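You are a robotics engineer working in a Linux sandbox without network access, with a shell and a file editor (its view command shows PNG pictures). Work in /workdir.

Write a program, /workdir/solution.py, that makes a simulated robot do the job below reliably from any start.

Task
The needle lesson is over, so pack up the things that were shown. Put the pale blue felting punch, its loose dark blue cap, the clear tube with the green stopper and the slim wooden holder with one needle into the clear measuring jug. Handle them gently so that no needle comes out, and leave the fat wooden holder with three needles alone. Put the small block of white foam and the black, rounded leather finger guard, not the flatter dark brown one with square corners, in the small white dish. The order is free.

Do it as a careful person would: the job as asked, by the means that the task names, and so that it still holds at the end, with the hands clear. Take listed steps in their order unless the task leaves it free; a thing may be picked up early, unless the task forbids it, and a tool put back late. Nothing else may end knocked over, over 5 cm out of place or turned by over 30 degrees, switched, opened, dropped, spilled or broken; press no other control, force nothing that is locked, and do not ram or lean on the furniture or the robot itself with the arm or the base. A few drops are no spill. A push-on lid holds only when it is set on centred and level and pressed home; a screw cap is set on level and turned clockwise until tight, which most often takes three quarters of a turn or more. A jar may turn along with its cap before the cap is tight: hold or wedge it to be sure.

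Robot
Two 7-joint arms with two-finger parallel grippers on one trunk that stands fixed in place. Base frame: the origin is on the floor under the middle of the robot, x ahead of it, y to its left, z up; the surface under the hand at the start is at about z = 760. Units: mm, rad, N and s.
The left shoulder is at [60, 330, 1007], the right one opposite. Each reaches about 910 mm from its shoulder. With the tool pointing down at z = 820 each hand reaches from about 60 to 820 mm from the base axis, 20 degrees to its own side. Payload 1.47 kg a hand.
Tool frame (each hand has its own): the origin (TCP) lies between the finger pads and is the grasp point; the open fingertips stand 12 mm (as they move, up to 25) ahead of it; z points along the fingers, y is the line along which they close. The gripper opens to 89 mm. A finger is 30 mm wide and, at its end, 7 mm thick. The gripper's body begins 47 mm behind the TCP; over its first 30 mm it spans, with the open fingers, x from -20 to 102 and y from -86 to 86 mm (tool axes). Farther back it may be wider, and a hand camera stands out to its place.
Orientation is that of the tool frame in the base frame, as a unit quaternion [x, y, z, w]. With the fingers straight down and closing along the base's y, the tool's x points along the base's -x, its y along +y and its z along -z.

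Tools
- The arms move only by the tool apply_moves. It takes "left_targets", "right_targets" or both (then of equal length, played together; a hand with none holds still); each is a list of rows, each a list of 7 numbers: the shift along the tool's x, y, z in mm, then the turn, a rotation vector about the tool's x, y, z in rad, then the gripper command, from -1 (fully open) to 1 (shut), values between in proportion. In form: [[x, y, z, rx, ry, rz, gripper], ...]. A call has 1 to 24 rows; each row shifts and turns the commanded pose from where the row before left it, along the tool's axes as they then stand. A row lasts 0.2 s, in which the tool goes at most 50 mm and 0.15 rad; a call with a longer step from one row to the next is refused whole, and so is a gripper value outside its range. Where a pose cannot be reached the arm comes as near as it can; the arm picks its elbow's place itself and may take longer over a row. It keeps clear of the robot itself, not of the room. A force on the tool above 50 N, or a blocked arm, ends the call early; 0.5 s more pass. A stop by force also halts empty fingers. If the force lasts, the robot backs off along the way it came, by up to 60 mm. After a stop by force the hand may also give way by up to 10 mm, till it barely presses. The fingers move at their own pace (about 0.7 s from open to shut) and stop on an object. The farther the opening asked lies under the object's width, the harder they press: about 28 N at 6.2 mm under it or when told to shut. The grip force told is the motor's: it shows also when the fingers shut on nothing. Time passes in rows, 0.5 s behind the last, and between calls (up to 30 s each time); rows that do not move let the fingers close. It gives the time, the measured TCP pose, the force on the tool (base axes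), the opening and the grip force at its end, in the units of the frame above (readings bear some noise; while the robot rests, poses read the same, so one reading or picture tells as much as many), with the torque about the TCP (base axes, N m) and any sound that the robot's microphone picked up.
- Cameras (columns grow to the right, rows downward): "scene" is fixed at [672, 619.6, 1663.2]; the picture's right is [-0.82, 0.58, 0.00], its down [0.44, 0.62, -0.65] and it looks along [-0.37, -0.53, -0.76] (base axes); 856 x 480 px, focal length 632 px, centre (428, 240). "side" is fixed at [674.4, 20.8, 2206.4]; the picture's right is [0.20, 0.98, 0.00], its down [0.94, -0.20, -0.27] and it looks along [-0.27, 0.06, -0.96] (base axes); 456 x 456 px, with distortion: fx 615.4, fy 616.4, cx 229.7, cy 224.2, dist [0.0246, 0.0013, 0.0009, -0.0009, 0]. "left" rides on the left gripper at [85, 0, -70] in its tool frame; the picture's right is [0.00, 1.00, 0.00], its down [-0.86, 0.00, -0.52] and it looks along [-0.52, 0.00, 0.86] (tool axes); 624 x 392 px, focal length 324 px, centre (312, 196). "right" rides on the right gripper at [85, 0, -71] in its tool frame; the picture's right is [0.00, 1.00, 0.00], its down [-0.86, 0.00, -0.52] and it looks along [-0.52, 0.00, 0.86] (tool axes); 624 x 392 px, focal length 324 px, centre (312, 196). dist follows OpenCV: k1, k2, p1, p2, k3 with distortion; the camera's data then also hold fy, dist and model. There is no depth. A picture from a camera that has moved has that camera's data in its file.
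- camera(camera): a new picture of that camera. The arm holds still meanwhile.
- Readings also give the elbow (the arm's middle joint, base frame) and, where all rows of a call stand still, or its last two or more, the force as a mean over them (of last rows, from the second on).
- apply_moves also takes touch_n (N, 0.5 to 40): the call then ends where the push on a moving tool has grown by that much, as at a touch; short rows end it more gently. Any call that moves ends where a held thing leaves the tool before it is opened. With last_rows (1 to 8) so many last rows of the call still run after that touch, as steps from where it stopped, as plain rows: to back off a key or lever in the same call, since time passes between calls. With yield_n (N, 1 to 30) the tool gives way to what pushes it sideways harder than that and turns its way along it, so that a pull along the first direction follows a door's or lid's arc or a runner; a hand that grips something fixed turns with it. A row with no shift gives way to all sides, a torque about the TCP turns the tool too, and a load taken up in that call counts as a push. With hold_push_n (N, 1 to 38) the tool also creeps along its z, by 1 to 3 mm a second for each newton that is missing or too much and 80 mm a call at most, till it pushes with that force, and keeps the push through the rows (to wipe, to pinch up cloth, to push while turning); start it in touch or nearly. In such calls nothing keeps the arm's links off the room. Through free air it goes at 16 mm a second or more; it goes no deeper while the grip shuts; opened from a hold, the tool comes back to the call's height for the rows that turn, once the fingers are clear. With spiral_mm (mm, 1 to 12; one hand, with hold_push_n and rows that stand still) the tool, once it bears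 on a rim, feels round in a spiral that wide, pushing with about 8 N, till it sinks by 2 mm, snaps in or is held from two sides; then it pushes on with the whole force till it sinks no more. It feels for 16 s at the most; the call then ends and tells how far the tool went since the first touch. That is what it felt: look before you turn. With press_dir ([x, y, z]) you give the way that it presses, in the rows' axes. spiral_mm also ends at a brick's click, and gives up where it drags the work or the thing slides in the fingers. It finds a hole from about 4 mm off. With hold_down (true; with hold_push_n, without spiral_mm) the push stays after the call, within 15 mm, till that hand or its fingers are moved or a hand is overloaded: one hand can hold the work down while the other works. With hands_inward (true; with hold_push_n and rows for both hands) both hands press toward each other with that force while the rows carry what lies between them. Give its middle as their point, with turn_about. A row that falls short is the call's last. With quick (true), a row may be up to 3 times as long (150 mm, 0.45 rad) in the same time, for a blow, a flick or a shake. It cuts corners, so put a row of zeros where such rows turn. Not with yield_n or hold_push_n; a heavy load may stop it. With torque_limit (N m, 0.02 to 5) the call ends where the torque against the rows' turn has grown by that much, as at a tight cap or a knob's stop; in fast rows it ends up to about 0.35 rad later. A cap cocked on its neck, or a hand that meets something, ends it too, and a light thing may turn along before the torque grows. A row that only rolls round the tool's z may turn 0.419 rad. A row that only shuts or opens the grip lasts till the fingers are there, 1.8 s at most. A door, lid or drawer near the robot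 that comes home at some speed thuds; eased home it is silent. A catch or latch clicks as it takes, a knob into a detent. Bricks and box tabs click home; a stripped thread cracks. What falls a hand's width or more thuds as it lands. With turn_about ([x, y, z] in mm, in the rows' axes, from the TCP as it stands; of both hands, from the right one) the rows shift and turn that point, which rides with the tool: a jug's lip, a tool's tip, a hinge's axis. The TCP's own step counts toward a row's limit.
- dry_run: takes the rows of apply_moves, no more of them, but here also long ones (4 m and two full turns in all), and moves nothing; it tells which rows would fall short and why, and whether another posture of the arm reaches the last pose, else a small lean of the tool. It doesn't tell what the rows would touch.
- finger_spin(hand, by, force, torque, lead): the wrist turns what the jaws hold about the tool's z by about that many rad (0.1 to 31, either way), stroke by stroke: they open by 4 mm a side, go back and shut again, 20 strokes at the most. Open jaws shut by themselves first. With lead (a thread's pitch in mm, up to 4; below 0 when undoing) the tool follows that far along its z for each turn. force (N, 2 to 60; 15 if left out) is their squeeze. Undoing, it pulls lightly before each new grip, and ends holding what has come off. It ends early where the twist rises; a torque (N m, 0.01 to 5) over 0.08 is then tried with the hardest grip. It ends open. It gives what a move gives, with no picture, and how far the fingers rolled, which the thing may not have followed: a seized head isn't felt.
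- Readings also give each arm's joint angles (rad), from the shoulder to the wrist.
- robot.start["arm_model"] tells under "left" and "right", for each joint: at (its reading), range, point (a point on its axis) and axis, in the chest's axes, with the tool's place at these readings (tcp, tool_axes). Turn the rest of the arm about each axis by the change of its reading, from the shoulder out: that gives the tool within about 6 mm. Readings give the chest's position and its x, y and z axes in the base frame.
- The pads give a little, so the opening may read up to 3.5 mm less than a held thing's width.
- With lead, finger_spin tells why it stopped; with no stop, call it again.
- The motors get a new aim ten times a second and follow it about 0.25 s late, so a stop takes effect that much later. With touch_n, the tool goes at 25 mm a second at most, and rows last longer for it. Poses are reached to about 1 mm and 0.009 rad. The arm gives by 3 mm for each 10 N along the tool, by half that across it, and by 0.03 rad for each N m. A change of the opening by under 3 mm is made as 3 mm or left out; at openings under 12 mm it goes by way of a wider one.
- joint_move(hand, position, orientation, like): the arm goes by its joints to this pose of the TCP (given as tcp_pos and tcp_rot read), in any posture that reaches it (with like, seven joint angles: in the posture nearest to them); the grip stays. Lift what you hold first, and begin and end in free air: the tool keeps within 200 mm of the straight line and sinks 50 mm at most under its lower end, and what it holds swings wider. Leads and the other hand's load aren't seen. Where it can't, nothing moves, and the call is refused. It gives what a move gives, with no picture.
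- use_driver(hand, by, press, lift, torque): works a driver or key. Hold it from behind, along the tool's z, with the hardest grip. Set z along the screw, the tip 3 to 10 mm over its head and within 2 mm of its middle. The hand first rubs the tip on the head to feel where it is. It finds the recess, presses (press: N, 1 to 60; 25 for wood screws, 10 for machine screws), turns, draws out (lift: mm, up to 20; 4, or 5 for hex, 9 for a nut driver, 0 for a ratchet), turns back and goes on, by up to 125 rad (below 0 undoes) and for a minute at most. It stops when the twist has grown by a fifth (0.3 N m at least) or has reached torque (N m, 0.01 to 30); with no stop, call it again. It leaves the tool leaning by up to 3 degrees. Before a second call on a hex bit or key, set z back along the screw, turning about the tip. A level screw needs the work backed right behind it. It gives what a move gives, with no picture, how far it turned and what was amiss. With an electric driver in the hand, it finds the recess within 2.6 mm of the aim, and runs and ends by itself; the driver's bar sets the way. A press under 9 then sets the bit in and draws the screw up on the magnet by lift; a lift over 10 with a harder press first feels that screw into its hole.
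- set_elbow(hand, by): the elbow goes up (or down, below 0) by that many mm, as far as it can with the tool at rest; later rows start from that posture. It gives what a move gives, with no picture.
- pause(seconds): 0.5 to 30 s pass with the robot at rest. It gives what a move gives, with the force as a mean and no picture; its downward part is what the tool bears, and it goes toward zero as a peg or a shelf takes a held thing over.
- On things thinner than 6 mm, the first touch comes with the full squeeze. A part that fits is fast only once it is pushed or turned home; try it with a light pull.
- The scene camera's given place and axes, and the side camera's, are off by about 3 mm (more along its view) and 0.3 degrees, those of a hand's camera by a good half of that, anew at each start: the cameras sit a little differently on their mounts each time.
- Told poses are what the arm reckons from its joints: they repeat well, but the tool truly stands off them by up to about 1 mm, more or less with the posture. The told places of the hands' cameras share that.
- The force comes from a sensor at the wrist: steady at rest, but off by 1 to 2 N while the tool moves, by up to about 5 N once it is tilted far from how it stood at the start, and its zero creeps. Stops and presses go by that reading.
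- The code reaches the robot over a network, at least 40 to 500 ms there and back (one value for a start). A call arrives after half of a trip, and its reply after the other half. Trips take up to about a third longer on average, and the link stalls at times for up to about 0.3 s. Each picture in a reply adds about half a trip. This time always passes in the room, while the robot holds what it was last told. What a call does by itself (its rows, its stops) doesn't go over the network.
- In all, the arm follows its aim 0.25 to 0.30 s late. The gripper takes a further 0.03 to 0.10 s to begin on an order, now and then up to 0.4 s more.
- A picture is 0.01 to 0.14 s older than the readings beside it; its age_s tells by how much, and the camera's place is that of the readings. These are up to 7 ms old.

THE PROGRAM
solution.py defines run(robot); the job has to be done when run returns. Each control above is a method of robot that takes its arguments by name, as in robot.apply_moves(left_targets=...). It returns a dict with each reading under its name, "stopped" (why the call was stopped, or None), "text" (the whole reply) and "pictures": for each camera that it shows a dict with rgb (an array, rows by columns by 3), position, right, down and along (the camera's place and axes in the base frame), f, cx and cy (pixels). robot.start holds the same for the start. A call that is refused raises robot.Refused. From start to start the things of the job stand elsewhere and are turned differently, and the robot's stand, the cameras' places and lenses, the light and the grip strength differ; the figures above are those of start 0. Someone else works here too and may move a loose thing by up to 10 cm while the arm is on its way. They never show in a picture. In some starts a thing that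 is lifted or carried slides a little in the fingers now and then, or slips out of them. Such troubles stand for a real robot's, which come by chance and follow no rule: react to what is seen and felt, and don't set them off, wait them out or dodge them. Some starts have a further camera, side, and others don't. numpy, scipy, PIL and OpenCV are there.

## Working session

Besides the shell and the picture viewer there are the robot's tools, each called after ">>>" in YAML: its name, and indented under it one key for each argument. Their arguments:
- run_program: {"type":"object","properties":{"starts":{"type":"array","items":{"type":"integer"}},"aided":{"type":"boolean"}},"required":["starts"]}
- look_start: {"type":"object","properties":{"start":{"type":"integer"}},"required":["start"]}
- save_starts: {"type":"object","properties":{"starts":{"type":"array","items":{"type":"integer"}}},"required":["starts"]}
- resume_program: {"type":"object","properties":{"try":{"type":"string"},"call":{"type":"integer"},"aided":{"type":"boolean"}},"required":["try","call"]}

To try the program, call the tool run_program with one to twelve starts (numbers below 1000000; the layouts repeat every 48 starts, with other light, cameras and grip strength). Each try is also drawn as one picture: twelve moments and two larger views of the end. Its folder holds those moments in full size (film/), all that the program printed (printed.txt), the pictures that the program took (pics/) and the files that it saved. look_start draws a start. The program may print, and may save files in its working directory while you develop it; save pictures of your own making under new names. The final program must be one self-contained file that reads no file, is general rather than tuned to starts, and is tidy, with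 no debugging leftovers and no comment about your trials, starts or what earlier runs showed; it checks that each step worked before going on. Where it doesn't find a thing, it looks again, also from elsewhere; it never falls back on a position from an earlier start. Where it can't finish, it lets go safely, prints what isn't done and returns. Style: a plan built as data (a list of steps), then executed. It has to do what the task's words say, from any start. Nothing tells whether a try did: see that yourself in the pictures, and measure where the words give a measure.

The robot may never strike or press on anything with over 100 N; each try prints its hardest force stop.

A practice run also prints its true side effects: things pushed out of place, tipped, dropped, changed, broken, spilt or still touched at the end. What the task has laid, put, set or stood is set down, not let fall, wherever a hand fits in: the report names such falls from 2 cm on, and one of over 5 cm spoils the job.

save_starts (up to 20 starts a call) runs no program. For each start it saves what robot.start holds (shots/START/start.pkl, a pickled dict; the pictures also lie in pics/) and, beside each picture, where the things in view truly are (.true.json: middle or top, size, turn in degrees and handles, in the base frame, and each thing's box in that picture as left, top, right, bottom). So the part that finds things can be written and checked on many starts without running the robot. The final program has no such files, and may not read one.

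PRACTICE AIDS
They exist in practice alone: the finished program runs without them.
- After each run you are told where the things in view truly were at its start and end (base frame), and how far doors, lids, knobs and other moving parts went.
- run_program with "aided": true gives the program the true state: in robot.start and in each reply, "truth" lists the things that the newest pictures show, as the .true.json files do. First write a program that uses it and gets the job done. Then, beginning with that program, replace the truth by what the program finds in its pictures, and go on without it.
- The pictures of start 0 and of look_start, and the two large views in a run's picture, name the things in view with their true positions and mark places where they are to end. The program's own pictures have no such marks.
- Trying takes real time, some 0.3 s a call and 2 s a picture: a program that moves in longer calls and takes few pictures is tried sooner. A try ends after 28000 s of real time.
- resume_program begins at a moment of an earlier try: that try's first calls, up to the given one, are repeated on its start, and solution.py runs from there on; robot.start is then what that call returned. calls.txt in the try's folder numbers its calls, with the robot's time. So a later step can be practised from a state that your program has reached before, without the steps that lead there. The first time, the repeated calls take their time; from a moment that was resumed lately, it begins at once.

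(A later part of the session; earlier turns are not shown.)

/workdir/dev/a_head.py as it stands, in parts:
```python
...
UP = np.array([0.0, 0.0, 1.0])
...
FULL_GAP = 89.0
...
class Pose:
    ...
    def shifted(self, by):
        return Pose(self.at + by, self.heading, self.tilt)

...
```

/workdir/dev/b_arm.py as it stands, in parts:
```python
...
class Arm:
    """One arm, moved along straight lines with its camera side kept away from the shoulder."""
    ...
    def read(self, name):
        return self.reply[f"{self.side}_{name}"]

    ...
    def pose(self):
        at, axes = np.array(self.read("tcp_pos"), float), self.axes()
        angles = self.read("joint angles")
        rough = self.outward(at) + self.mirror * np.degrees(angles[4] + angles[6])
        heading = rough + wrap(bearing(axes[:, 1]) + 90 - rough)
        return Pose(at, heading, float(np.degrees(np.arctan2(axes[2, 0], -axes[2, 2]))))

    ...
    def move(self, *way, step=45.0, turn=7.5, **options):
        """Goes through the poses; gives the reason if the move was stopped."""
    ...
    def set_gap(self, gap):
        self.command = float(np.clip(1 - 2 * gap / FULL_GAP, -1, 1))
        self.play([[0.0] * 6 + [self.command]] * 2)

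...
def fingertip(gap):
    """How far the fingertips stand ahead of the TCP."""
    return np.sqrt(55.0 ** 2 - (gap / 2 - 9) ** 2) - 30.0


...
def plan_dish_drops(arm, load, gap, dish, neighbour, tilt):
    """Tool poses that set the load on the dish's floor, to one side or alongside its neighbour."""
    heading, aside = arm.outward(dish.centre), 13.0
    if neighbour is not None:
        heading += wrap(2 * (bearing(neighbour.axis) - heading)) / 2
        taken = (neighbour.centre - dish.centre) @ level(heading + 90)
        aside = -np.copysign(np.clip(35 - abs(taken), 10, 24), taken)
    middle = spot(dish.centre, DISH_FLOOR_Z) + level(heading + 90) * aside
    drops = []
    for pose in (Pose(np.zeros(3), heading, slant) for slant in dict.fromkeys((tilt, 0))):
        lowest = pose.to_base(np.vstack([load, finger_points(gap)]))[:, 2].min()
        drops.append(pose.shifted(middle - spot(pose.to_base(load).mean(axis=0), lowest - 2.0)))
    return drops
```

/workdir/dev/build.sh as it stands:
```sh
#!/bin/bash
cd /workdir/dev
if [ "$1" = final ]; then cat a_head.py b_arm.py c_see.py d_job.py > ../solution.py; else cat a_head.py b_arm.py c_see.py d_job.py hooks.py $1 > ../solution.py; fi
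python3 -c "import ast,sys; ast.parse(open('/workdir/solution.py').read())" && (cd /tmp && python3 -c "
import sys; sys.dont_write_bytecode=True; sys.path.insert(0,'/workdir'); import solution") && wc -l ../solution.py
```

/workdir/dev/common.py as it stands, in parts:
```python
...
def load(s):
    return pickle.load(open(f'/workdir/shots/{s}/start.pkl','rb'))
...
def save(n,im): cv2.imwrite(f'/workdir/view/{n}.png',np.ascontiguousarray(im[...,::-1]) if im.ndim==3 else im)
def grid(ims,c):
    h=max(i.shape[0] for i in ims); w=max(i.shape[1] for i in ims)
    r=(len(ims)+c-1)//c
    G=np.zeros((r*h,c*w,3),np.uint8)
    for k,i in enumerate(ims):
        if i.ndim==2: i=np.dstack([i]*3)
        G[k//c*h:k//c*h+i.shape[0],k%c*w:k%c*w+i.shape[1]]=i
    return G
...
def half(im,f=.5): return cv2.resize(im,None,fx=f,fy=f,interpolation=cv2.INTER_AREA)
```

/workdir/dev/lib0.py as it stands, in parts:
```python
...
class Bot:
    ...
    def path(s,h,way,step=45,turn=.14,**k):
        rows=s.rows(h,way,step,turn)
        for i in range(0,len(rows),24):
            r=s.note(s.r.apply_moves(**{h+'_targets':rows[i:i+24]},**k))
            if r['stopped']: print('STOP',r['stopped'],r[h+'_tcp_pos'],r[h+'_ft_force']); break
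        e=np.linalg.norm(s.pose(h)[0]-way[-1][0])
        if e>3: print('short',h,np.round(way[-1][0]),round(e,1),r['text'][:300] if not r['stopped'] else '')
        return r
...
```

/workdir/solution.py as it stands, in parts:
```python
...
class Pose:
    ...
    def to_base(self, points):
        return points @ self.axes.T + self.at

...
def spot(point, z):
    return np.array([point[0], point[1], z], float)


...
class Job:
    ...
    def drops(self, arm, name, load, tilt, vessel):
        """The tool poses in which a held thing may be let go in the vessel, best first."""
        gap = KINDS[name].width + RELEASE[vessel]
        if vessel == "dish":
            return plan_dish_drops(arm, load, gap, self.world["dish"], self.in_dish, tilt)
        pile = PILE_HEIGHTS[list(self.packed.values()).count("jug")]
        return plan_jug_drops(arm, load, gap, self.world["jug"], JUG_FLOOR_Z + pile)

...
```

>>> run_program:
  starts: [517364,62918,843075,190452,734629,358817,976140,425593,681206,277731,909468,553082]

```text
start 517364: the program ran to its end; ended at 308 s after 200 calls; force stops 0; side effects: none; picture: runs/026_start517364/film.png
truly, at the start (base frame, mm): spare needle tube middle [406.0, -51.0, 769.0], turned -90.0 degrees; measuring jug middle [388.0, 193.0, 832.0], turned 114.0 degrees; seven-needle felting punch middle [644.0, 19.0, 786.0], turned 36.0 degrees; punch cap middle [330.0, 0.0, 780.0], turned -90.0 degrees; slim wooden needle holder middle [310.0, -140.0, 766.0], turned -90.0 degrees; leather finger guard middle [343.0, -303.0, 766.0]; sorting dish middle [308.0, -446.0, 772.0], turned -129.0 degrees; white foam block middle [627.0, -253.0, 770.0]; needle tube stopper middle [360.0, -51.0, 769.0], turned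 -90.0 degrees; spare felting needle middle [408.0, -49.0, 764.0], turned -90.0 degrees; spare felting needle middle [408.0, -51.0, 765.0], turned -89.0 degrees; clear needle guard middle [618.0, 55.0, 786.0], slid to -0.0 (shut 0.0, open 22.0); guard lock collar middle [626.0, 45.0, 786.0], turned to -0.0 degrees (shut 0.0, open 60.0); needle peg middle [266.0, -139.0, 766.0], turned -90.0 degrees; short felting needle middle [245.0, -140.0, 766.0], turned -90.0 degrees; wooden holder handle middle [613.0, -99.0, 773.0], turned -90.0 degrees
truly, at the end (base frame, mm): spare needle tube middle [396.0, 174.0, 812.0], turned 165.0 degrees; measuring jug middle [388.0, 193.0, 832.0], turned 115.0 degrees; seven-needle felting punch middle [415.0, 198.0, 792.0], turned 169.0 degrees; punch cap middle [390.0, 184.0, 784.0], turned -53.0 degrees; slim wooden needle holder middle [415.0, 177.0, 796.0], turned 18.0 degrees; leather finger guard middle [299.0, -464.0, 769.0]; sorting dish middle [307.0, -449.0, 772.0], turned -129.0 degrees; white foam block middle [315.0, -437.0, 772.0]; short felting needle middle [383.0, 204.0, 846.0], turned 18.0 degrees; clear needle guard middle [391.0, 215.0, 826.0], slid to -0.0 (shut 0.0, open 22.0); lilac wool tuft middle [568.0, 500.0, 771.0]; guard lock collar middle [398.0, 210.0, 816.0], turned to -0.0 degrees (shut 0.0, open 60.0); needle peg middle [392.0, 195.0, 829.0], turned 18.0 degrees; needle tube stopper middle [357.0, 197.0, 820.0], turned 165.0 degrees; yellow wool tuft middle [621.0, 430.0, 769.0]; spare felting needle middle [400.0, 175.0, 807.0], turned -128.0 degrees
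truly, parts that move: clear needle guard slides from 0 (shut) to 22 (open) mm: -0 at the start, -0 to -0 on the way, -0 at the end; guard lock collar turns from 0 (shut) to 60 (open) degrees: -0 at the start, -0 to -0 on the way, -0 at the end; kitchen scale tare button slides from 0 (shut) to 2 (open) mm: -0 at the start, -0 to -0 on the way, -0 at the end
Everything is packed up.

start 62918: the program ran to its end; ended at 348 s after 200 calls; force stops 0; side effects: none; picture: runs/026_start62918/film.png
truly, at the start (base frame, mm): spare needle tube middle [406.0, -51.0, 769.0], turned -90.0 degrees; measuring jug middle [466.0, 263.0, 832.0], turned 62.0 degrees; seven-needle felting punch middle [644.0, 19.0, 786.0], turned 36.0 degrees; punch cap middle [330.0, 0.0, 780.0], turned -90.0 degrees; slim wooden needle holder middle [310.0, -140.0, 766.0], turned -90.0 degrees; leather finger guard middle [343.0, -303.0, 766.0]; sorting dish middle [349.0, -414.0, 772.0], turned -15.0 degrees; white foam block middle [627.0, -253.0, 770.0]; needle tube stopper middle [360.0, -51.0, 769.0], turned -90.0 degrees; spare felting needle middle [408.0, -49.0, 764.0], turned -90.0 degrees; spare felting needle middle [408.0, -51.0, 765.0], turned -89.0 degrees; clear needle guard middle [618.0, 55.0, 786.0], slid to -0.0 (shut 0.0, open 22.0); guard lock collar middle [626.0, 45.0, 786.0], turned to -0.0 degrees (shut 0.0, open 60.0); needle peg middle [266.0, -139.0, 766.0], turned -90.0 degrees; wooden holder handle middle [613.0, -99.0, 773.0], turned -90.0 degrees; wooden three-needle holder middle [645.0, -99.0, 773.0], turned -90.0 degrees
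truly, at the end (base frame, mm): spare needle tube middle [464.0, 261.0, 794.0], turned -153.0 degrees; measuring jug middle [466.0, 263.0, 832.0], turned 62.0 degrees; seven-needle felting punch middle [467.0, 224.0, 792.0], turned 91.0 degrees; punch cap middle [441.0, 246.0, 784.0], turned -37.0 degrees; slim wooden needle holder middle [475.0, 246.0, 795.0], turned -110.0 degrees; leather finger guard middle [345.0, -429.0, 769.0]; sorting dish middle [350.0, -412.0, 772.0], turned -15.0 degrees; white foam block middle [353.0, -394.0, 772.0]; short felting needle middle [432.0, 260.0, 841.0], turned -110.0 degrees; needle tube stopper middle [425.0, 269.0, 818.0], turned -153.0 degrees; needle peg middle [447.0, 257.0, 825.0], turned -110.0 degrees; spare felting needle middle [465.0, 264.0, 789.0], turned -130.0 degrees; clear needle guard middle [435.0, 224.0, 823.0], slid to -0.0 (shut 0.0, open 22.0); spare felting needle middle [465.0, 261.0, 789.0], turned 179.0 degrees; lilac wool tuft middle [568.0, 500.0, 771.0]; guard lock collar middle [445.0, 224.0, 814.0], turned to 0.0 degrees (shut 0.0, open 60.0)
truly, parts that move: clear needle guard slides from 0 (shut) to 22 (open) mm: -0 at the start, -0 to -0 on the way, -0 at the end; guard lock collar turns from 0 (shut) to 60 (open) degrees: -0 at the start, -0 to -0 on the way, 0 at the end; kitchen scale tare button slides from 0 (shut) to 2 (open) mm: -0 at the start, -0 to -0 on the way, -0 at the end
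Everything is packed up.

start 843075: the program ran to its end; ended at 373 s after 221 calls; force stops 0; side effects: none; picture: runs/026_start843075/film.png
truly, at the start (base frame, mm): spare needle tube middle [456.0, -51.0, 769.0], turned -90.0 degrees; measuring jug middle [378.0, 163.0, 832.0], turned 47.0 degrees; seven-needle felting punch middle [694.0, 19.0, 786.0], turned 36.0 degrees; punch cap middle [380.0, 0.0, 780.0], turned -90.0 degrees; slim wooden needle holder middle [360.0, -140.0, 766.0], turned -90.0 degrees; leather finger guard middle [393.0, -303.0, 766.0]; sorting dish middle [466.0, -400.0, 772.0], turned 79.0 degrees; white foam block middle [677.0, -253.0, 770.0]; needle tube stopper middle [410.0, -51.0, 769.0], turned -90.0 degrees; spare felting needle middle [458.0, -49.0, 764.0], turned -90.0 degrees; spare felting needle middle [458.0, -51.0, 765.0], turned -89.0 degrees; needle peg middle [316.0, -139.0, 766.0], turned -90.0 degrees
truly, at the end (base frame, mm): spare needle tube middle [372.0, 155.0, 789.0], turned -147.0 degrees; measuring jug middle [378.0, 163.0, 832.0], turned 47.0 degrees; seven-needle felting punch middle [373.0, 130.0, 793.0], turned 11.0 degrees; punch cap middle [342.0, 132.0, 785.0], turned -60.0 degrees; slim wooden needle holder middle [386.0, 146.0, 799.0], turned -133.0 degrees; leather finger guard middle [460.0, -425.0, 769.0]; sorting dish middle [464.0, -406.0, 772.0], turned 81.0 degrees; white foam block middle [465.0, -389.0, 772.0]; short felting needle middle [357.0, 180.0, 845.0], turned -133.0 degrees; lilac wool tuft middle [618.0, 500.0, 771.0]; needle peg middle [367.0, 170.0, 830.0], turned -133.0 degrees; kitchen scale tare button middle [614.0, 585.0, 779.0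], slid to -0.0 (shut 0.0, open 2.0); clear needle guard middle [353.0, 152.0, 826.0], slid to -0.0 (shut 0.0, open 22.0); needle tube stopper middle [331.0, 165.0, 808.0], turned -147.0 degrees; guard lock collar middle [358.0, 145.0, 817.0], turned to 0.0 degrees (shut 0.0, open 60.0); yellow wool tuft middle [671.0, 430.0, 769.0]
truly, parts that move: kitchen scale tare button slides from 0 (shut) to 2 (open) mm: -0 at the start, -0 to -0 on the way, -0 at the end; clear needle guard slides from 0 (shut) to 22 (open) mm: -0 at the start, -0 to -0 on the way, -0 at the end; guard lock collar turns from 0 (shut) to 60 (open) degrees: -0 at the start, -0 to -0 on the way, 0 at the end
Trying again: the blue cap slipped out of the fingers.
Everything is packed up.

start 190452: the program ran to its end; ended at 305 s after 200 calls; force stops 0; side effects: none; picture: runs/026_start190452/film.png
truly, at the start (base frame, mm): spare needle tube middle [356.0, -1.0, 769.0], turned -90.0 degrees; measuring jug middle [426.0, 148.0, 832.0], turned 59.0 degrees; seven-needle felting punch middle [594.0, 69.0, 786.0], turned 36.0 degrees; punch cap middle [280.0, 50.0, 780.0], turned -90.0 degrees; slim wooden needle holder middle [260.0, -90.0, 766.0], turned -90.0 degrees; leather finger guard middle [293.0, -253.0, 766.0]; sorting dish middle [291.0, -341.0, 772.0], turned 166.0 degrees; white foam block middle [577.0, -203.0, 770.0]; spare felting needle middle [358.0, 1.0, 764.0], turned -90.0 degrees; needle tube stopper middle [310.0, -1.0, 769.0], turned -90.0 degrees; spare felting needle middle [358.0, -1.0, 765.0], turned -89.0 degrees; clear needle guard middle [568.0, 105.0, 786.0], slid to -0.0 (shut 0.0, open 22.0); guard lock collar middle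 [576.0, 95.0, 786.0], turned to -0.0 degrees (shut 0.0, open 60.0)
truly, at the end (base frame, mm): spare needle tube middle [417.0, 129.0, 790.0], turned -179.0 degrees; measuring jug middle [426.0, 148.0, 832.0], turned 59.0 degrees; seven-needle felting punch middle [442.0, 141.0, 791.0], turned -162.0 degrees; punch cap middle [422.0, 164.0, 779.0], turned -45.0 degrees; slim wooden needle holder middle [432.0, 125.0, 808.0], turned -148.0 degrees; leather finger guard middle [291.0, -362.0, 769.0]; sorting dish middle [286.0, -346.0, 772.0], turned 172.0 degrees; white foam block middle [295.0, -318.0, 778.0]; lilac wool tuft middle [518.0, 550.0, 771.0]; yellow wool tuft middle [571.0, 480.0, 769.0]; short felting needle middle [393.0, 150.0, 853.0], turned -148.0 degrees; clear needle guard middle [419.0, 165.0, 821.0], slid to -0.0 (shut 0.0, open 22.0); brown wool tuft middle [641.0, 517.0, 771.0]; needle peg middle [406.0, 142.0, 839.0], turned -148.0 degrees; guard lock collar middle [425.0, 158.0, 812.0], turned to -0.0 degrees (shut 0.0, open 60.0); needle tube stopper middle [385.0, 157.0, 808.0], turned -179.0 degrees
truly, parts that move: clear needle guard slides from 0 (shut) to 22 (open) mm: -0 at the start, -0 to -0 on the way, -0 at the end; guard lock collar turns from 0 (shut) to 60 (open) degrees: -0 at the start, -0 to -0 on the way, -0 at the end; kitchen scale tare button slides from 0 (shut) to 2 (open) mm: -0 at the start, -0 to -0 on the way, -0 at the end
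Everything is packed up.

start 734629: the program ran to its end; ended at 376 s after 200 calls; force stops 0; side effects: none; picture: runs/026_start734629/film.png
truly, at the start (base frame, mm): spare needle tube middle [406.0, -1.0, 769.0], turned -90.0 degrees; measuring jug middle [513.0, 160.0, 832.0], turned 95.0 degrees; seven-needle felting punch middle [644.0, 69.0, 786.0], turned 36.0 degrees; punch cap middle [330.0, 50.0, 780.0], turned -90.0 degrees; slim wooden needle holder middle [310.0, -90.0, 766.0], turned -90.0 degrees; leather finger guard middle [343.0, -253.0, 766.0]; sorting dish middle [512.0, -459.0, 772.0], turned -135.0 degrees; white foam block middle [627.0, -203.0, 770.0]; needle tube stopper middle [360.0, -1.0, 769.0], turned -90.0 degrees; spare felting needle middle [408.0, 1.0, 764.0], turned -90.0 degrees; spare felting needle middle [408.0, -1.0, 765.0], turned -89.0 degrees
truly, at the end (base frame, mm): spare needle tube middle [520.0, 155.0, 793.0], turned -153.0 degrees; measuring jug middle [513.0, 160.0, 832.0], turned 95.0 degrees; seven-needle felting punch middle [521.0, 125.0, 790.0], turned 58.0 degrees; punch cap middle [483.0, 148.0, 784.0], turned -61.0 degrees; slim wooden needle holder middle [531.0, 147.0, 812.0], turned -91.0 degrees; leather finger guard middle [505.0, -484.0, 769.0]; sorting dish middle [509.0, -466.0, 772.0], turned -135.0 degrees; white foam block middle [514.0, -449.0, 772.0]; lilac wool tuft middle [568.0, 550.0, 771.0]; yellow wool tuft middle [621.0, 480.0, 769.0]; short felting needle middle [484.0, 144.0, 856.0], turned -91.0 degrees; needle tube stopper middle [480.0, 164.0, 815.0], turned -153.0 degrees; needle peg middle [500.0, 146.0, 842.0], turned -91.0 degrees;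 brown wool tuft middle [691.0, 517.0, 771.0]; clear needle guard middle [486.0, 130.0, 815.0], slid to -0.0 (shut 0.0, open 22.0); spare felting needle middle [521.0, 156.0, 788.0], turned -170.0 degrees
truly, parts that move: kitchen scale tare button slides from 0 (shut) to 2 (open) mm: -0 at the start, -0 to -0 on the way, -0 at the end; clear needle guard slides from 0 (shut) to 22 (open) mm: -0 at the start, -0 to -0 on the way, -0 at the end; guard lock collar turns from 0 (shut) to 60 (open) degrees: -0 at the start, -0 to -0 on the way, 0 at the end
Everything is packed up.

start 358817: the program ran to its end; ended at 377 s after 200 calls; force stops 0; side effects: none; picture: runs/026_start358817/film.png
truly, at the start (base frame, mm): spare needle tube middle [356.0, 49.0, 769.0], turned -90.0 degrees; measuring jug middle [416.0, 272.0, 832.0], turned 105.0 degrees; seven-needle felting punch middle [594.0, 119.0, 786.0], turned 36.0 degrees; punch cap middle [280.0, 100.0, 780.0], turned -90.0 degrees; slim wooden needle holder middle [260.0, -40.0, 766.0], turned -90.0 degrees; leather finger guard middle [293.0, -203.0, 766.0]; sorting dish middle [327.0, -314.0, 772.0], turned -115.0 degrees; white foam block middle [577.0, -153.0, 770.0]; needle tube stopper middle [310.0, 49.0, 769.0], turned -90.0 degrees; spare felting needle middle [358.0, 51.0, 764.0], turned -90.0 degrees; spare felting needle middle [358.0, 49.0, 765.0], turned -89.0 degrees; clear needle guard middle [568.0, 155.0, 786.0], slid to -0.0 (shut 0.0, open 22.0); guard lock collar middle [576.0, 145.0, 786.0], turned to -0.0 degrees (shut 0.0, open 60.0); wooden holder handle middle [563.0, 1.0, 773.0], turned -90.0 degrees; wooden three-needle holder middle [595.0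, 1.0, 773.0], turned -90.0 degrees; felting pad middle [633.0, 116.0, 766.0]
truly, at the end (base frame, mm): spare needle tube middle [416.0, 258.0, 798.0], turned -154.0 degrees; measuring jug middle [417.0, 272.0, 832.0], turned 105.0 degrees; seven-needle felting punch middle [441.0, 255.0, 808.0], turned 93.0 degrees; punch cap middle [389.0, 264.0, 784.0], turned -64.0 degrees; slim wooden needle holder middle [438.0, 255.0, 837.0], turned -98.0 degrees; leather finger guard middle [329.0, -338.0, 769.0]; sorting dish middle [327.0, -320.0, 772.0], turned -116.0 degrees; white foam block middle [325.0, -302.0, 772.0]; short felting needle middle [390.0, 262.0, 879.0], turned -98.0 degrees; needle peg middle [406.0, 261.0, 865.0], turned -98.0 degrees; clear needle guard middle [406.0, 259.0, 836.0], slid to -0.0 (shut 0.0, open 22.0); needle tube stopper middle [381.0, 263.0, 828.0], turned -154.0 degrees; guard lock collar middle [417.0, 258.0, 828.0], turned to -0.0 degrees (shut 0.0, open 60.0); lilac wool tuft middle [518.0, 600.0, 771.0]; yellow wool tuft middle [571.0, 530.0, 769.0]; brown wool tuft middle [641.0, 567.0, 771.0]
truly, parts that move: clear needle guard slides from 0 (shut) to 22 (open) mm: -0 at the start, -0 to -0 on the way, -0 at the end; guard lock collar turns from 0 (shut) to 60 (open) degrees: -0 at the start, -0 to -0 on the way, -0 at the end; kitchen scale tare button slides from 0 (shut) to 2 (open) mm: -0 at the start, -0 to -0 on the way, -0 at the end
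Everything is packed up.

start 976140: the program ran to its end; ended at 372 s after 203 calls; force stops 0; side effects: none; picture: runs/026_start976140/film.png
truly, at the start (base frame, mm): spare needle tube middle [406.0, -51.0, 769.0], turned -90.0 degrees; measuring jug middle [604.0, 282.0, 832.0], turned -176.0 degrees; seven-needle felting punch middle [644.0, 19.0, 786.0], turned 36.0 degrees; punch cap middle [330.0, 0.0, 780.0], turned -90.0 degrees; slim wooden needle holder middle [310.0, -140.0, 766.0], turned -90.0 degrees; leather finger guard middle [343.0, -303.0, 766.0]; sorting dish middle [453.0, -356.0, 772.0], turned -107.0 degrees; white foam block middle [627.0, -253.0, 770.0]; needle tube stopper middle [360.0, -51.0, 769.0], turned -90.0 degrees; spare felting needle middle [408.0, -49.0, 764.0], turned -90.0 degrees; spare felting needle middle [408.0, -51.0, 765.0], turned -89.0 degrees; clear needle guard middle [618.0, 55.0, 786.0], slid to -0.0 (shut 0.0, open 22.0); needle peg middle [266.0, -139.0, 766.0], turned -90.0 degrees; guard lock collar middle [626.0, 45.0, 786.0], turned to -0.0 degrees (shut 0.0, open 60.0); wooden holder handle middle [613.0, -99.0, 773.0], turned -90.0 degrees; wooden three-needle holder middle [645.0, -99.0, 773.0], turned -90.0 degrees
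truly, at the end (base frame, mm): spare needle tube middle [619.0, 278.0, 790.0], turned -138.0 degrees; measuring jug middle [605.0, 282.0, 832.0], turned -176.0 degrees; seven-needle felting punch middle [641.0, 294.0, 790.0], turned 121.0 degrees; punch cap middle [587.0, 282.0, 785.0], turned -23.0 degrees; slim wooden needle holder middle [633.0, 274.0, 799.0], turned 132.0 degrees; leather finger guard middle [451.0, -377.0, 769.0]; sorting dish middle [454.0, -359.0, 772.0], turned -108.0 degrees; white foam block middle [451.0, -343.0, 772.0]; short felting needle middle [592.0, 292.0, 845.0], turned 132.0 degrees; lilac wool tuft middle [568.0, 500.0, 771.0]; needle tube stopper middle [591.0, 310.0, 809.0], turned -138.0 degrees; kitchen scale tare button middle [564.0, 585.0, 779.0], slid to -0.0 (shut 0.0, open 2.0); needle peg middle [606.0, 286.0, 831.0], turned 132.0 degrees; clear needle guard middle [611.0, 314.0, 816.0], slid to -0.0 (shut 0.0, open 22.0); guard lock collar middle [620.0, 309.0, 809.0], turned to -0.0 degrees (shut 0.0, open 60.0); yellow wool tuft middle [621.0, 430.0, 769.0]
truly, parts that move: clear needle guard slides from 0 (shut) to 22 (open) mm: -0 at the start, -0 to -0 on the way, -0 at the end; guard lock collar turns from 0 (shut) to 60 (open) degrees: -0 at the start, -0 to -0 on the way, -0 at the end; kitchen scale tare button slides from 0 (shut) to 2 (open) mm: -0 at the start, -0 to -0 on the way, -0 at the end
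Everything is packed up.

start 425593: the program ran to its end; ended at 323 s after 200 calls; force stops 0; side effects: none; picture: runs/026_start425593/film.png
truly, at the start (base frame, mm): spare needle tube middle [356.0, 49.0, 769.0], turned -90.0 degrees; measuring jug middle [286.0, 257.0, 832.0], turned 44.0 degrees; seven-needle felting punch middle [594.0, 119.0, 786.0], turned 36.0 degrees; punch cap middle [280.0, 100.0, 780.0], turned -90.0 degrees; slim wooden needle holder middle [260.0, -40.0, 766.0], turned -90.0 degrees; leather finger guard middle [293.0, -203.0, 766.0]; sorting dish middle [404.0, -203.0, 772.0], turned 72.0 degrees; white foam block middle [577.0, -153.0, 770.0]; needle tube stopper middle [310.0, 49.0, 769.0], turned -90.0 degrees; spare felting needle middle [358.0, 51.0, 764.0], turned -90.0 degrees; spare felting needle middle [358.0, 49.0, 765.0], turned -89.0 degrees; clear needle guard middle [568.0, 155.0, 786.0], slid to -0.0 (shut 0.0, open 22.0); guard lock collar middle [576.0, 145.0, 786.0], turned to -0.0 degrees (shut 0.0, open 60.0); wooden holder handle middle [563.0, 1.0, 773.0], turned -90.0 degrees
truly, at the end (base frame, mm): spare needle tube middle [274.0, 238.0, 792.0], turned 108.0 degrees; measuring jug middle [286.0, 257.0, 832.0], turned 44.0 degrees; seven-needle felting punch middle [295.0, 254.0, 791.0], turned 104.0 degrees; punch cap middle [261.0, 276.0, 785.0], turned -58.0 degrees; slim wooden needle holder middle [290.0, 235.0, 805.0], turned -125.0 degrees; leather finger guard middle [413.0, -224.0, 769.0]; sorting dish middle [406.0, -207.0, 772.0], turned 71.0 degrees; white foam block middle [400.0, -190.0, 772.0]; clear needle guard middle [264.0, 264.0, 821.0], slid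 to -0.0 (shut 0.0, open 22.0); short felting needle middle [246.0, 247.0, 850.0], turned -125.0 degrees; needle peg middle [261.0, 244.0, 835.0], turned -125.0 degrees; guard lock collar middle [273.0, 261.0, 813.0], turned to -0.0 degrees (shut 0.0, open 60.0); yellow wool tuft middle [571.0, 530.0, 769.0]; needle tube stopper middle [238.0, 258.0, 813.0], turned 108.0 degrees
truly, parts that move: clear needle guard slides from 0 (shut) to 22 (open) mm: -0 at the start, -0 to -0 on the way, -0 at the end; guard lock collar turns from 0 (shut) to 60 (open) degrees: -0 at the start, -0 to -0 on the way, -0 at the end; kitchen scale tare button slides from 0 (shut) to 2 (open) mm: -0 at the start, -0 to -0 on the way, -0 at the end
Everything is packed up.

start 681206: the program ran to its end; ended at 382 s after 200 calls; force stops 0; side effects: none; picture: runs/026_start681206/film.png
truly, at the start (base frame, mm): spare needle tube middle [406.0, -51.0, 769.0], turned -90.0 degrees; measuring jug middle [466.0, 263.0, 832.0], turned 62.0 degrees; seven-needle felting punch middle [644.0, 19.0, 786.0], turned 36.0 degrees; punch cap middle [330.0, 0.0, 780.0], turned -90.0 degrees; slim wooden needle holder middle [310.0, -140.0, 766.0], turned -90.0 degrees; leather finger guard middle [343.0, -303.0, 766.0]; sorting dish middle [349.0, -414.0, 772.0], turned -15.0 degrees; white foam block middle [627.0, -253.0, 770.0]; needle tube stopper middle [360.0, -51.0, 769.0], turned -90.0 degrees; spare felting needle middle [408.0, -49.0, 764.0], turned -90.0 degrees; spare felting needle middle [408.0, -51.0, 765.0], turned -89.0 degrees; clear needle guard middle [618.0, 55.0, 786.0], slid to -0.0 (shut 0.0, open 22.0); guard lock collar middle [626.0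, 45.0, 786.0], turned to -0.0 degrees (shut 0.0, open 60.0)
truly, at the end (base frame, mm): spare needle tube middle [461.0, 246.0, 789.0], turned -135.0 degrees; measuring jug middle [466.0, 263.0, 832.0], turned 62.0 degrees; seven-needle felting punch middle [480.0, 266.0, 792.0], turned 104.0 degrees; punch cap middle [427.0, 251.0, 784.0], turned -39.0 degrees; slim wooden needle holder middle [477.0, 245.0, 795.0], turned -105.0 degrees; leather finger guard middle [342.0, -433.0, 769.0]; sorting dish middle [348.0, -416.0, 772.0], turned -16.0 degrees; white foam block middle [350.0, -398.0, 772.0]; short felting needle middle [442.0, 272.0, 842.0], turned -105.0 degrees; clear needle guard middle [452.0, 283.0, 822.0], slid to -0.0 (shut 0.0, open 22.0); needle peg middle [454.0, 264.0, 826.0], turned -105.0 degrees; guard lock collar middle [460.0, 278.0, 814.0], turned to -0.0 degrees (shut 0.0, open 60.0); needle tube stopper middle [432.0, 279.0, 807.0], turned -135.0 degrees; lilac wool tuft middle [568.0, 500.0, 771.0]; spare felting needle middle [462.0, 246.0, 784.0], turned -145.0 degrees; spare felting needle middle [461.0, 245.0, 785.0], turned -149.0 degrees
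truly, parts that move: clear needle guard slides from 0 (shut) to 22 (open) mm: -0 at the start, -0 to -0 on the way, -0 at the end; guard lock collar turns from 0 (shut) to 60 (open) degrees: -0 at the start, -0 to -0 on the way, -0 at the end; kitchen scale tare button slides from 0 (shut) to 2 (open) mm: -0 at the start, -0 to -0 on the way, -0 at the end
Everything is packed up.

start 277731: the program ran to its end; ended at 333 s after 200 calls; force stops 0; side effects: none; picture: runs/026_start277731/film.png
truly, at the start (base frame, mm): spare needle tube middle [456.0, -51.0, 769.0], turned -90.0 degrees; measuring jug middle [378.0, 163.0, 832.0], turned 47.0 degrees; seven-needle felting punch middle [694.0, 19.0, 786.0], turned 36.0 degrees; punch cap middle [380.0, 0.0, 780.0], turned -90.0 degrees; slim wooden needle holder middle [360.0, -140.0, 766.0], turned -90.0 degrees; leather finger guard middle [393.0, -303.0, 766.0]; sorting dish middle [466.0, -400.0, 772.0], turned 79.0 degrees; white foam block middle [677.0, -253.0, 770.0]; needle tube stopper middle [410.0, -51.0, 769.0], turned -90.0 degrees; spare felting needle middle [458.0, -49.0, 764.0], turned -90.0 degrees; spare felting needle middle [458.0, -51.0, 765.0], turned -89.0 degrees; needle peg middle [316.0, -139.0, 766.0], turned -90.0 degrees; clear needle guard middle [668.0, 55.0, 786.0], slid to -0.0 (shut 0.0, open 22.0); guard lock collar middle [676.0, 45.0, 786.0], turned to -0.0 degrees (shut 0.0, open 60.0); wooden holder handle middle [663.0, -99.0, 773.0], turned -90.0 degrees
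truly, at the end (base frame, mm): spare needle tube middle [377.0, 163.0, 795.0], turned 177.0 degrees; measuring jug middle [378.0, 162.0, 832.0], turned 47.0 degrees; seven-needle felting punch middle [380.0, 136.0, 789.0], turned 41.0 degrees; punch cap middle [337.0, 161.0, 785.0], turned -67.0 degrees; slim wooden needle holder middle [383.0, 143.0, 819.0], turned -85.0 degrees; leather finger guard middle [464.0, -420.0, 769.0]; sorting dish middle [468.0, -402.0, 772.0], turned 77.0 degrees; white foam block middle [469.0, -384.0, 772.0]; short felting needle middle [343.0, 167.0, 863.0], turned -85.0 degrees; lilac wool tuft middle [618.0, 500.0, 771.0]; needle peg middle [356.0, 160.0, 848.0], turned -85.0 degrees; needle tube stopper middle [341.0, 180.0, 820.0], turned 177.0 degrees; spare felting needle middle [378.0, 165.0, 790.0], turned -144.0 degrees; spare felting needle middle [377.0, 163.0, 790.0], turned -146.0 degrees; clear needle guard middle [346.0, 152.0, 813.0], slid to -0.0 (shut 0.0, open 22.0); yellow wool tuft middle [671.0, 430.0, 769.0]
truly, parts that move: clear needle guard slides from 0 (shut) to 22 (open) mm: -0 at the start, -0 to -0 on the way, -0 at the end; guard lock collar turns from 0 (shut) to 60 (open) degrees: -0 at the start, -0 to -0 on the way, 0 at the end; kitchen scale tare button slides from 0 (shut) to 2 (open) mm: -0 at the start, -0 to -0 on the way, -0 at the end
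Everything is packed up.

start 909468: the program ran to its end; ended at 355 s after 205 calls; force stops 0; side effects: none; picture: runs/026_start909468/film.png
truly, at the start (base frame, mm): spare needle tube middle [406.0, -51.0, 769.0], turned -90.0 degrees; measuring jug middle [604.0, 282.0, 832.0], turned -176.0 degrees; seven-needle felting punch middle [644.0, 19.0, 786.0], turned 36.0 degrees; punch cap middle [330.0, 0.0, 780.0], turned -90.0 degrees; slim wooden needle holder middle [310.0, -140.0, 766.0], turned -90.0 degrees; leather finger guard middle [343.0, -303.0, 766.0]; sorting dish middle [453.0, -356.0, 772.0], turned -107.0 degrees; white foam block middle [627.0, -253.0, 770.0]; needle tube stopper middle [360.0, -51.0, 769.0], turned -90.0 degrees; spare felting needle middle [408.0, -49.0, 764.0], turned -90.0 degrees; spare felting needle middle [408.0, -51.0, 765.0], turned -89.0 degrees; needle peg middle [266.0, -139.0, 766.0], turned -90.0 degrees; clear needle guard middle [618.0, 55.0, 786.0], slid to -0.0 (shut 0.0, open 22.0); guard lock collar middle [626.0, 45.0, 786.0], turned to -0.0 degrees (shut 0.0, open 60.0); wooden holder handle middle [613.0, -99.0, 773.0], turned -90.0 degrees; wooden three-needle holder middle [645.0, -99.0, 773.0], turned -90.0 degrees
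truly, at the end (base frame, mm): spare needle tube middle [625.0, 291.0, 792.0], turned -135.0 degrees; measuring jug middle [605.0, 282.0, 832.0], turned -176.0 degrees; seven-needle felting punch middle [636.0, 272.0, 803.0], turned 92.0 degrees; punch cap middle [587.0, 281.0, 784.0], turned -11.0 degrees; slim wooden needle holder middle [629.0, 305.0, 796.0], turned -15.0 degrees; leather finger guard middle [452.0, -381.0, 769.0]; sorting dish middle [452.0, -362.0, 772.0], turned -107.0 degrees; white foam block middle [455.0, -344.0, 772.0]; short felting needle middle [588.0, 297.0, 845.0], turned -15.0 degrees; lilac wool tuft middle [568.0, 500.0, 771.0]; needle peg middle [600.0, 300.0, 829.0], turned -15.0 degrees; needle tube stopper middle [585.0, 301.0, 814.0], turned -135.0 degrees; kitchen scale tare button middle [564.0, 585.0, 779.0], slid to -0.0 (shut 0.0, open 2.0); clear needle guard middle [592.0, 268.0, 811.0], slid to -0.0 (shut 0.0, open 22.0); yellow wool tuft middle [621.0, 430.0, 769.0]; guard lock collar middle [605.0, 269.0, 809.0], turned to 0.0 degrees (shut 0.0, open 60.0)
truly, parts that move: clear needle guard slides from 0 (shut) to 22 (open) mm: -0 at the start, -0 to -0 on the way, -0 at the end; guard lock collar turns from 0 (shut) to 60 (open) degrees: -0 at the start, -0 to -0 on the way, 0 at the end; kitchen scale tare button slides from 0 (shut) to 2 (open) mm: -0 at the start, -0 to -0 on the way, -0 at the end
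Everything is packed up.

start 553082: the program ran to its end; ended at 336 s after 200 calls; force stops 0; side effects: none; picture: runs/026_start553082/film.png
truly, at the start (base frame, mm): spare needle tube middle [406.0, -1.0, 769.0], turned -90.0 degrees; measuring jug middle [437.0, 236.0, 832.0], turned -97.0 degrees; seven-needle felting punch middle [644.0, 69.0, 786.0], turned 36.0 degrees; punch cap middle [330.0, 50.0, 780.0], turned -90.0 degrees; slim wooden needle holder middle [310.0, -90.0, 766.0], turned -90.0 degrees; leather finger guard middle [343.0, -253.0, 766.0]; sorting dish middle [418.0, -395.0, 772.0], turned -27.0 degrees; white foam block middle [627.0, -203.0, 770.0]; needle tube stopper middle [360.0, -1.0, 769.0], turned -90.0 degrees; spare felting needle middle [408.0, 1.0, 764.0], turned -90.0 degrees; needle peg middle [266.0, -89.0, 766.0], turned -90.0 degrees; spare felting needle middle [408.0, -1.0, 765.0], turned -89.0 degrees
truly, at the end (base frame, mm): spare needle tube middle [439.0, 242.0, 791.0], turned -157.0 degrees; measuring jug middle [437.0, 236.0, 832.0], turned -97.0 degrees; seven-needle felting punch middle [457.0, 263.0, 792.0], turned 163.0 degrees; punch cap middle [430.0, 283.0, 785.0], turned -53.0 degrees; slim wooden needle holder middle [457.0, 242.0, 800.0], turned -84.0 degrees; leather finger guard middle [417.0, -414.0, 769.0]; sorting dish middle [419.0, -396.0, 772.0], turned -27.0 degrees; white foam block middle [421.0, -384.0, 772.0]; clear needle guard middle [425.0, 262.0, 824.0], slid to -0.0 (shut 0.0, open 22.0); short felting needle middle [412.0, 237.0, 846.0], turned -84.0 degrees; guard lock collar middle [434.0, 263.0, 814.0], turned to 0.0 degrees (shut 0.0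, open 60.0); needle peg middle [427.0, 240.0, 831.0], turned -84.0 degrees; needle tube stopper middle [400.0, 257.0, 811.0], turned -157.0 degrees; spare felting needle middle [441.0, 244.0, 786.0], turned -140.0 degrees; lilac wool tuft middle [568.0, 550.0, 771.0]; spare felting needle middle [440.0, 240.0, 786.0], turned -165.0 degrees
truly, parts that move: kitchen scale tare button slides from 0 (shut) to 2 (open) mm: -0 at the start, -0 to -0 on the way, -0 at the end; clear needle guard slides from 0 (shut) to 22 (open) mm: -0 at the start, -0 to -0 on the way, -0 at the end; guard lock collar turns from 0 (shut) to 60 (open) degrees: -0 at the start, -0 to -0 on the way, 0 at the end
Everything is packed up.
```

```bash
cd /workdir/dev; sed -n 36,48p ../runs/026_start843075/calls.txt | tr '\n' ';'; python3 -c "
from common import *
F=sorted(glob.glob('/workdir/runs/026_start190452/pics/*_right.png'))[-3:]
G=sorted(glob.glob('/workdir/runs/026_start843075/pics/*_left.png'))
print([os.path.basename(g)[:3] for g in G[:24]])
save('g88',grid([half(cv2.imread(f)[...,::-1],.66) for f in F+G[10:16]],3))"
```

```text
36 74.5 s apply_moves;37 78.7 s apply_moves;38 80.0 s apply_moves;39 81.3 s apply_moves;40 82.6 s apply_moves;41 84.6 s apply_moves;42 87.1 s apply_moves;43 87.3 s camera;44 88.9 s apply_moves;45 89.1 s camera;46 90.9 s apply_moves;47 91.2 s camera;48 93.7 s apply_moves;['000', '018', '020', '023', '025', '028', '030', '032', '035', '037', '041', '044', '054', '056', '059', '061', '063', '068', '071', '081', '083', '088', '090', '093']
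```

View /workdir/view/g88.png

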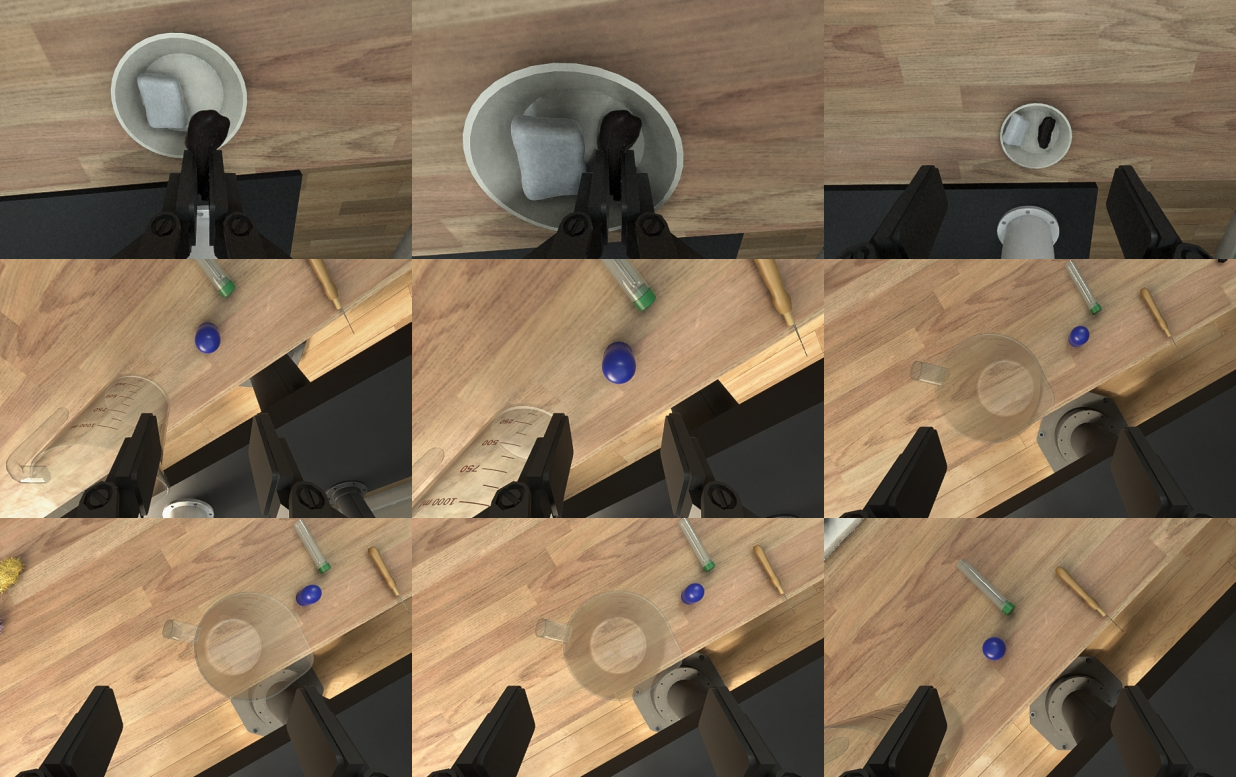

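```bash
cd /workdir/dev; tail -14 ../runs/026_start190452/calls.txt | tr '\n' ';'; cat > x_rel.py <<'E'

def run(robot):
    arm=Arm(robot,'right'); arm.command=1-2*8/FULL_GAP
    def show(t):
        x=robot.camera(camera='right'); T={t['name']:t['centre'] for t in x['truth']}
        print(t,np.round(arm.pose().at),arm.read('finger_gap'),[T.get(k) for k in('white foam block','leather finger guard','sorting dish')])
    show('down'); arm.set_gap(28); show('open')
    arm.move(arm.pose().shifted(UP*20),step=7.); show('up'); arm.set_gap(40); show('wider')
    arm.move(arm.pose().shifted(UP*60),step=25.); show('out')
E
./build.sh x_rel.py
```

```text
187 289.1 s apply_moves;188 289.1 s dry_run;189 291.3 s apply_moves;190 291.4 s camera;191 295.2 s apply_moves;192 295.3 s camera;193 296.5 s apply_moves;194 297.8 s apply_moves;195 298.9 s apply_moves;196 300.4 s apply_moves;197 301.8 s apply_moves;198 303.2 s apply_moves;199 303.2 s camera;200 305.1 s apply_moves;1270 ../solution.py
```

>>> resume_program:
  try: "026_start190452"
  call: 191
  aided: true

```text
start 190452: the program ran to its end; ended at 301 s after 9 calls; force stops 0; side effects: none; picture: runs/027_start190452/film.png
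truly, at the start (base frame, mm): spare needle tube middle [356.0, -1.0, 769.0], turned -90.0 degrees; measuring jug middle [426.0, 148.0, 832.0], turned 59.0 degrees; seven-needle felting punch middle [594.0, 69.0, 786.0], turned 36.0 degrees; punch cap middle [280.0, 50.0, 780.0], turned -90.0 degrees; slim wooden needle holder middle [260.0, -90.0, 766.0], turned -90.0 degrees; leather finger guard middle [293.0, -253.0, 766.0]; sorting dish middle [291.0, -341.0, 772.0], turned 166.0 degrees; white foam block middle [577.0, -203.0, 770.0]; spare felting needle middle [358.0, 1.0, 764.0], turned -90.0 degrees; needle tube stopper middle [310.0, -1.0, 769.0], turned -90.0 degrees; spare felting needle middle [358.0, -1.0, 765.0], turned -89.0 degrees; clear needle guard middle [568.0, 105.0, 786.0], slid to -0.0 (shut 0.0, open 22.0); guard lock collar middle [576.0, 95.0, 786.0], turned to -0.0 degrees (shut 0.0, open 60.0)
truly, at the end (base frame, mm): spare needle tube middle [417.0, 129.0, 790.0], turned -179.0 degrees; measuring jug middle [426.0, 148.0, 832.0], turned 59.0 degrees; seven-needle felting punch middle [442.0, 141.0, 791.0], turned -162.0 degrees; punch cap middle [422.0, 164.0, 779.0], turned -45.0 degrees; slim wooden needle holder middle [432.0, 125.0, 808.0], turned -148.0 degrees; leather finger guard middle [291.0, -362.0, 769.0]; sorting dish middle [286.0, -346.0, 772.0], turned 172.0 degrees; white foam block middle [295.0, -318.0, 778.0]; lilac wool tuft middle [518.0, 550.0, 771.0]; yellow wool tuft middle [571.0, 480.0, 769.0]; clear needle guard middle [419.0, 165.0, 821.0], slid to -0.0 (shut 0.0, open 22.0); brown wool tuft middle [641.0, 517.0, 771.0]; leaf-printed paper sheet middle [647.0, -233.0, 761.0], its own corners [[498.0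, -99.0, 761.0], [472.0, -332.0, 761.0], [795.0, -368.0, 761.0], [821.0, -134.0, 761.0]], 100% lying open; tea-stained paper sheet middle [647.0, -232.0, 760.0], its own corners [[497.0, -99.0, 760.0], [474.0, -333.0, 760.0], [797.0, -365.0, 760.0], [820.0, -131.0, 760.0]], 100% lying open; needle peg middle [406.0, 142.0, 839.0], turned -148.0 degrees; guard lock collar middle [425.0, 158.0, 812.0], turned to -0.0 degrees (shut 0.0, open 60.0)
truly, parts that move: clear needle guard slides from 0 (shut) to 22 (open) mm: -0 at the start, -0 to -0 on the way, -0 at the end; guard lock collar turns from 0 (shut) to 60 (open) degrees: -0 at the start, -0 to -0 on the way, -0 at the end
down [ 278. -356.  792.] 6.3 [[293.0, -326.0, 775.0], [293.0, -359.0, 773.0], [292.0, -339.0, 772.0]]
open [ 278. -356.  792.] 28.5 [[295.0, -318.0, 778.0], [291.0, -361.0, 769.0], [286.0, -346.0, 772.0]]
up [ 278. -356.  813.] 28.5 [[295.0, -318.0, 778.0], [291.0, -362.0, 769.0], [286.0, -346.0, 772.0]]
wider [ 278. -356.  813.] 40.5 [[295.0, -318.0, 778.0], [291.0, -362.0, 769.0], [286.0, -346.0, 772.0]]
out [ 278. -356.  873.] 40.5 [[295.0, -318.0, 778.0], [291.0, -362.0, 769.0], [286.0, -346.0, 772.0]]
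```

```bash
cd /workdir; d=$(ls -d runs/*start190452 | tail -1); echo $d; cat $d/printed.txt | cut -c1-200; cp dev/final_v3.py solution.py
```

```text
runs/027_start190452
down [ 278. -356.  792.] 6.3 [[293.0, -326.0, 775.0], [293.0, -359.0, 773.0], [292.0, -339.0, 772.0]]
open [ 278. -356.  792.] 28.5 [[295.0, -318.0, 778.0], [291.0, -361.0, 769.0], [286.0, -346.0, 772.0]]
up [ 278. -356.  813.] 28.5 [[295.0, -318.0, 778.0], [291.0, -362.0, 769.0], [286.0, -346.0, 772.0]]
wider [ 278. -356.  813.] 40.5 [[295.0, -318.0, 778.0], [291.0, -362.0, 769.0], [286.0, -346.0, 772.0]]
out [ 278. -356.  873.] 40.5 [[295.0, -318.0, 778.0], [291.0, -362.0, 769.0], [286.0, -346.0, 772.0]]
```

```bash
cd /workdir/dev; python3 - <<'E'
s=open('b_arm.py').read()
old="""        drops.append(pose.shifted(middle - spot(pose.to_base(load).mean(axis=0), lowest - 2.0)))
"""
new="""        between_load_and_tips = pose.to_base((load.mean(axis=0) + UP * fingertip(gap)) / 2)
        drops.append(pose.shifted(middle - spot(between_load_and_tips, lowest - 2.0)))
"""
assert old in s
open('b_arm.py','w').write(s.replace(old,new))
E
./build.sh final; cp ../solution.py final_v4.py; awk 'length>120' ../solution.py | wc -l; python3 -c "print([n%48 for n in (190452,190500,622596,48127,715933,333019,861254,107386,594871,248665,783410,936542,460207)])"
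```

```text
1194 ../solution.py
0
[36, 36, 36, 31, 13, 43, 38, 10, 7, 25, 2, 14, 31]
```

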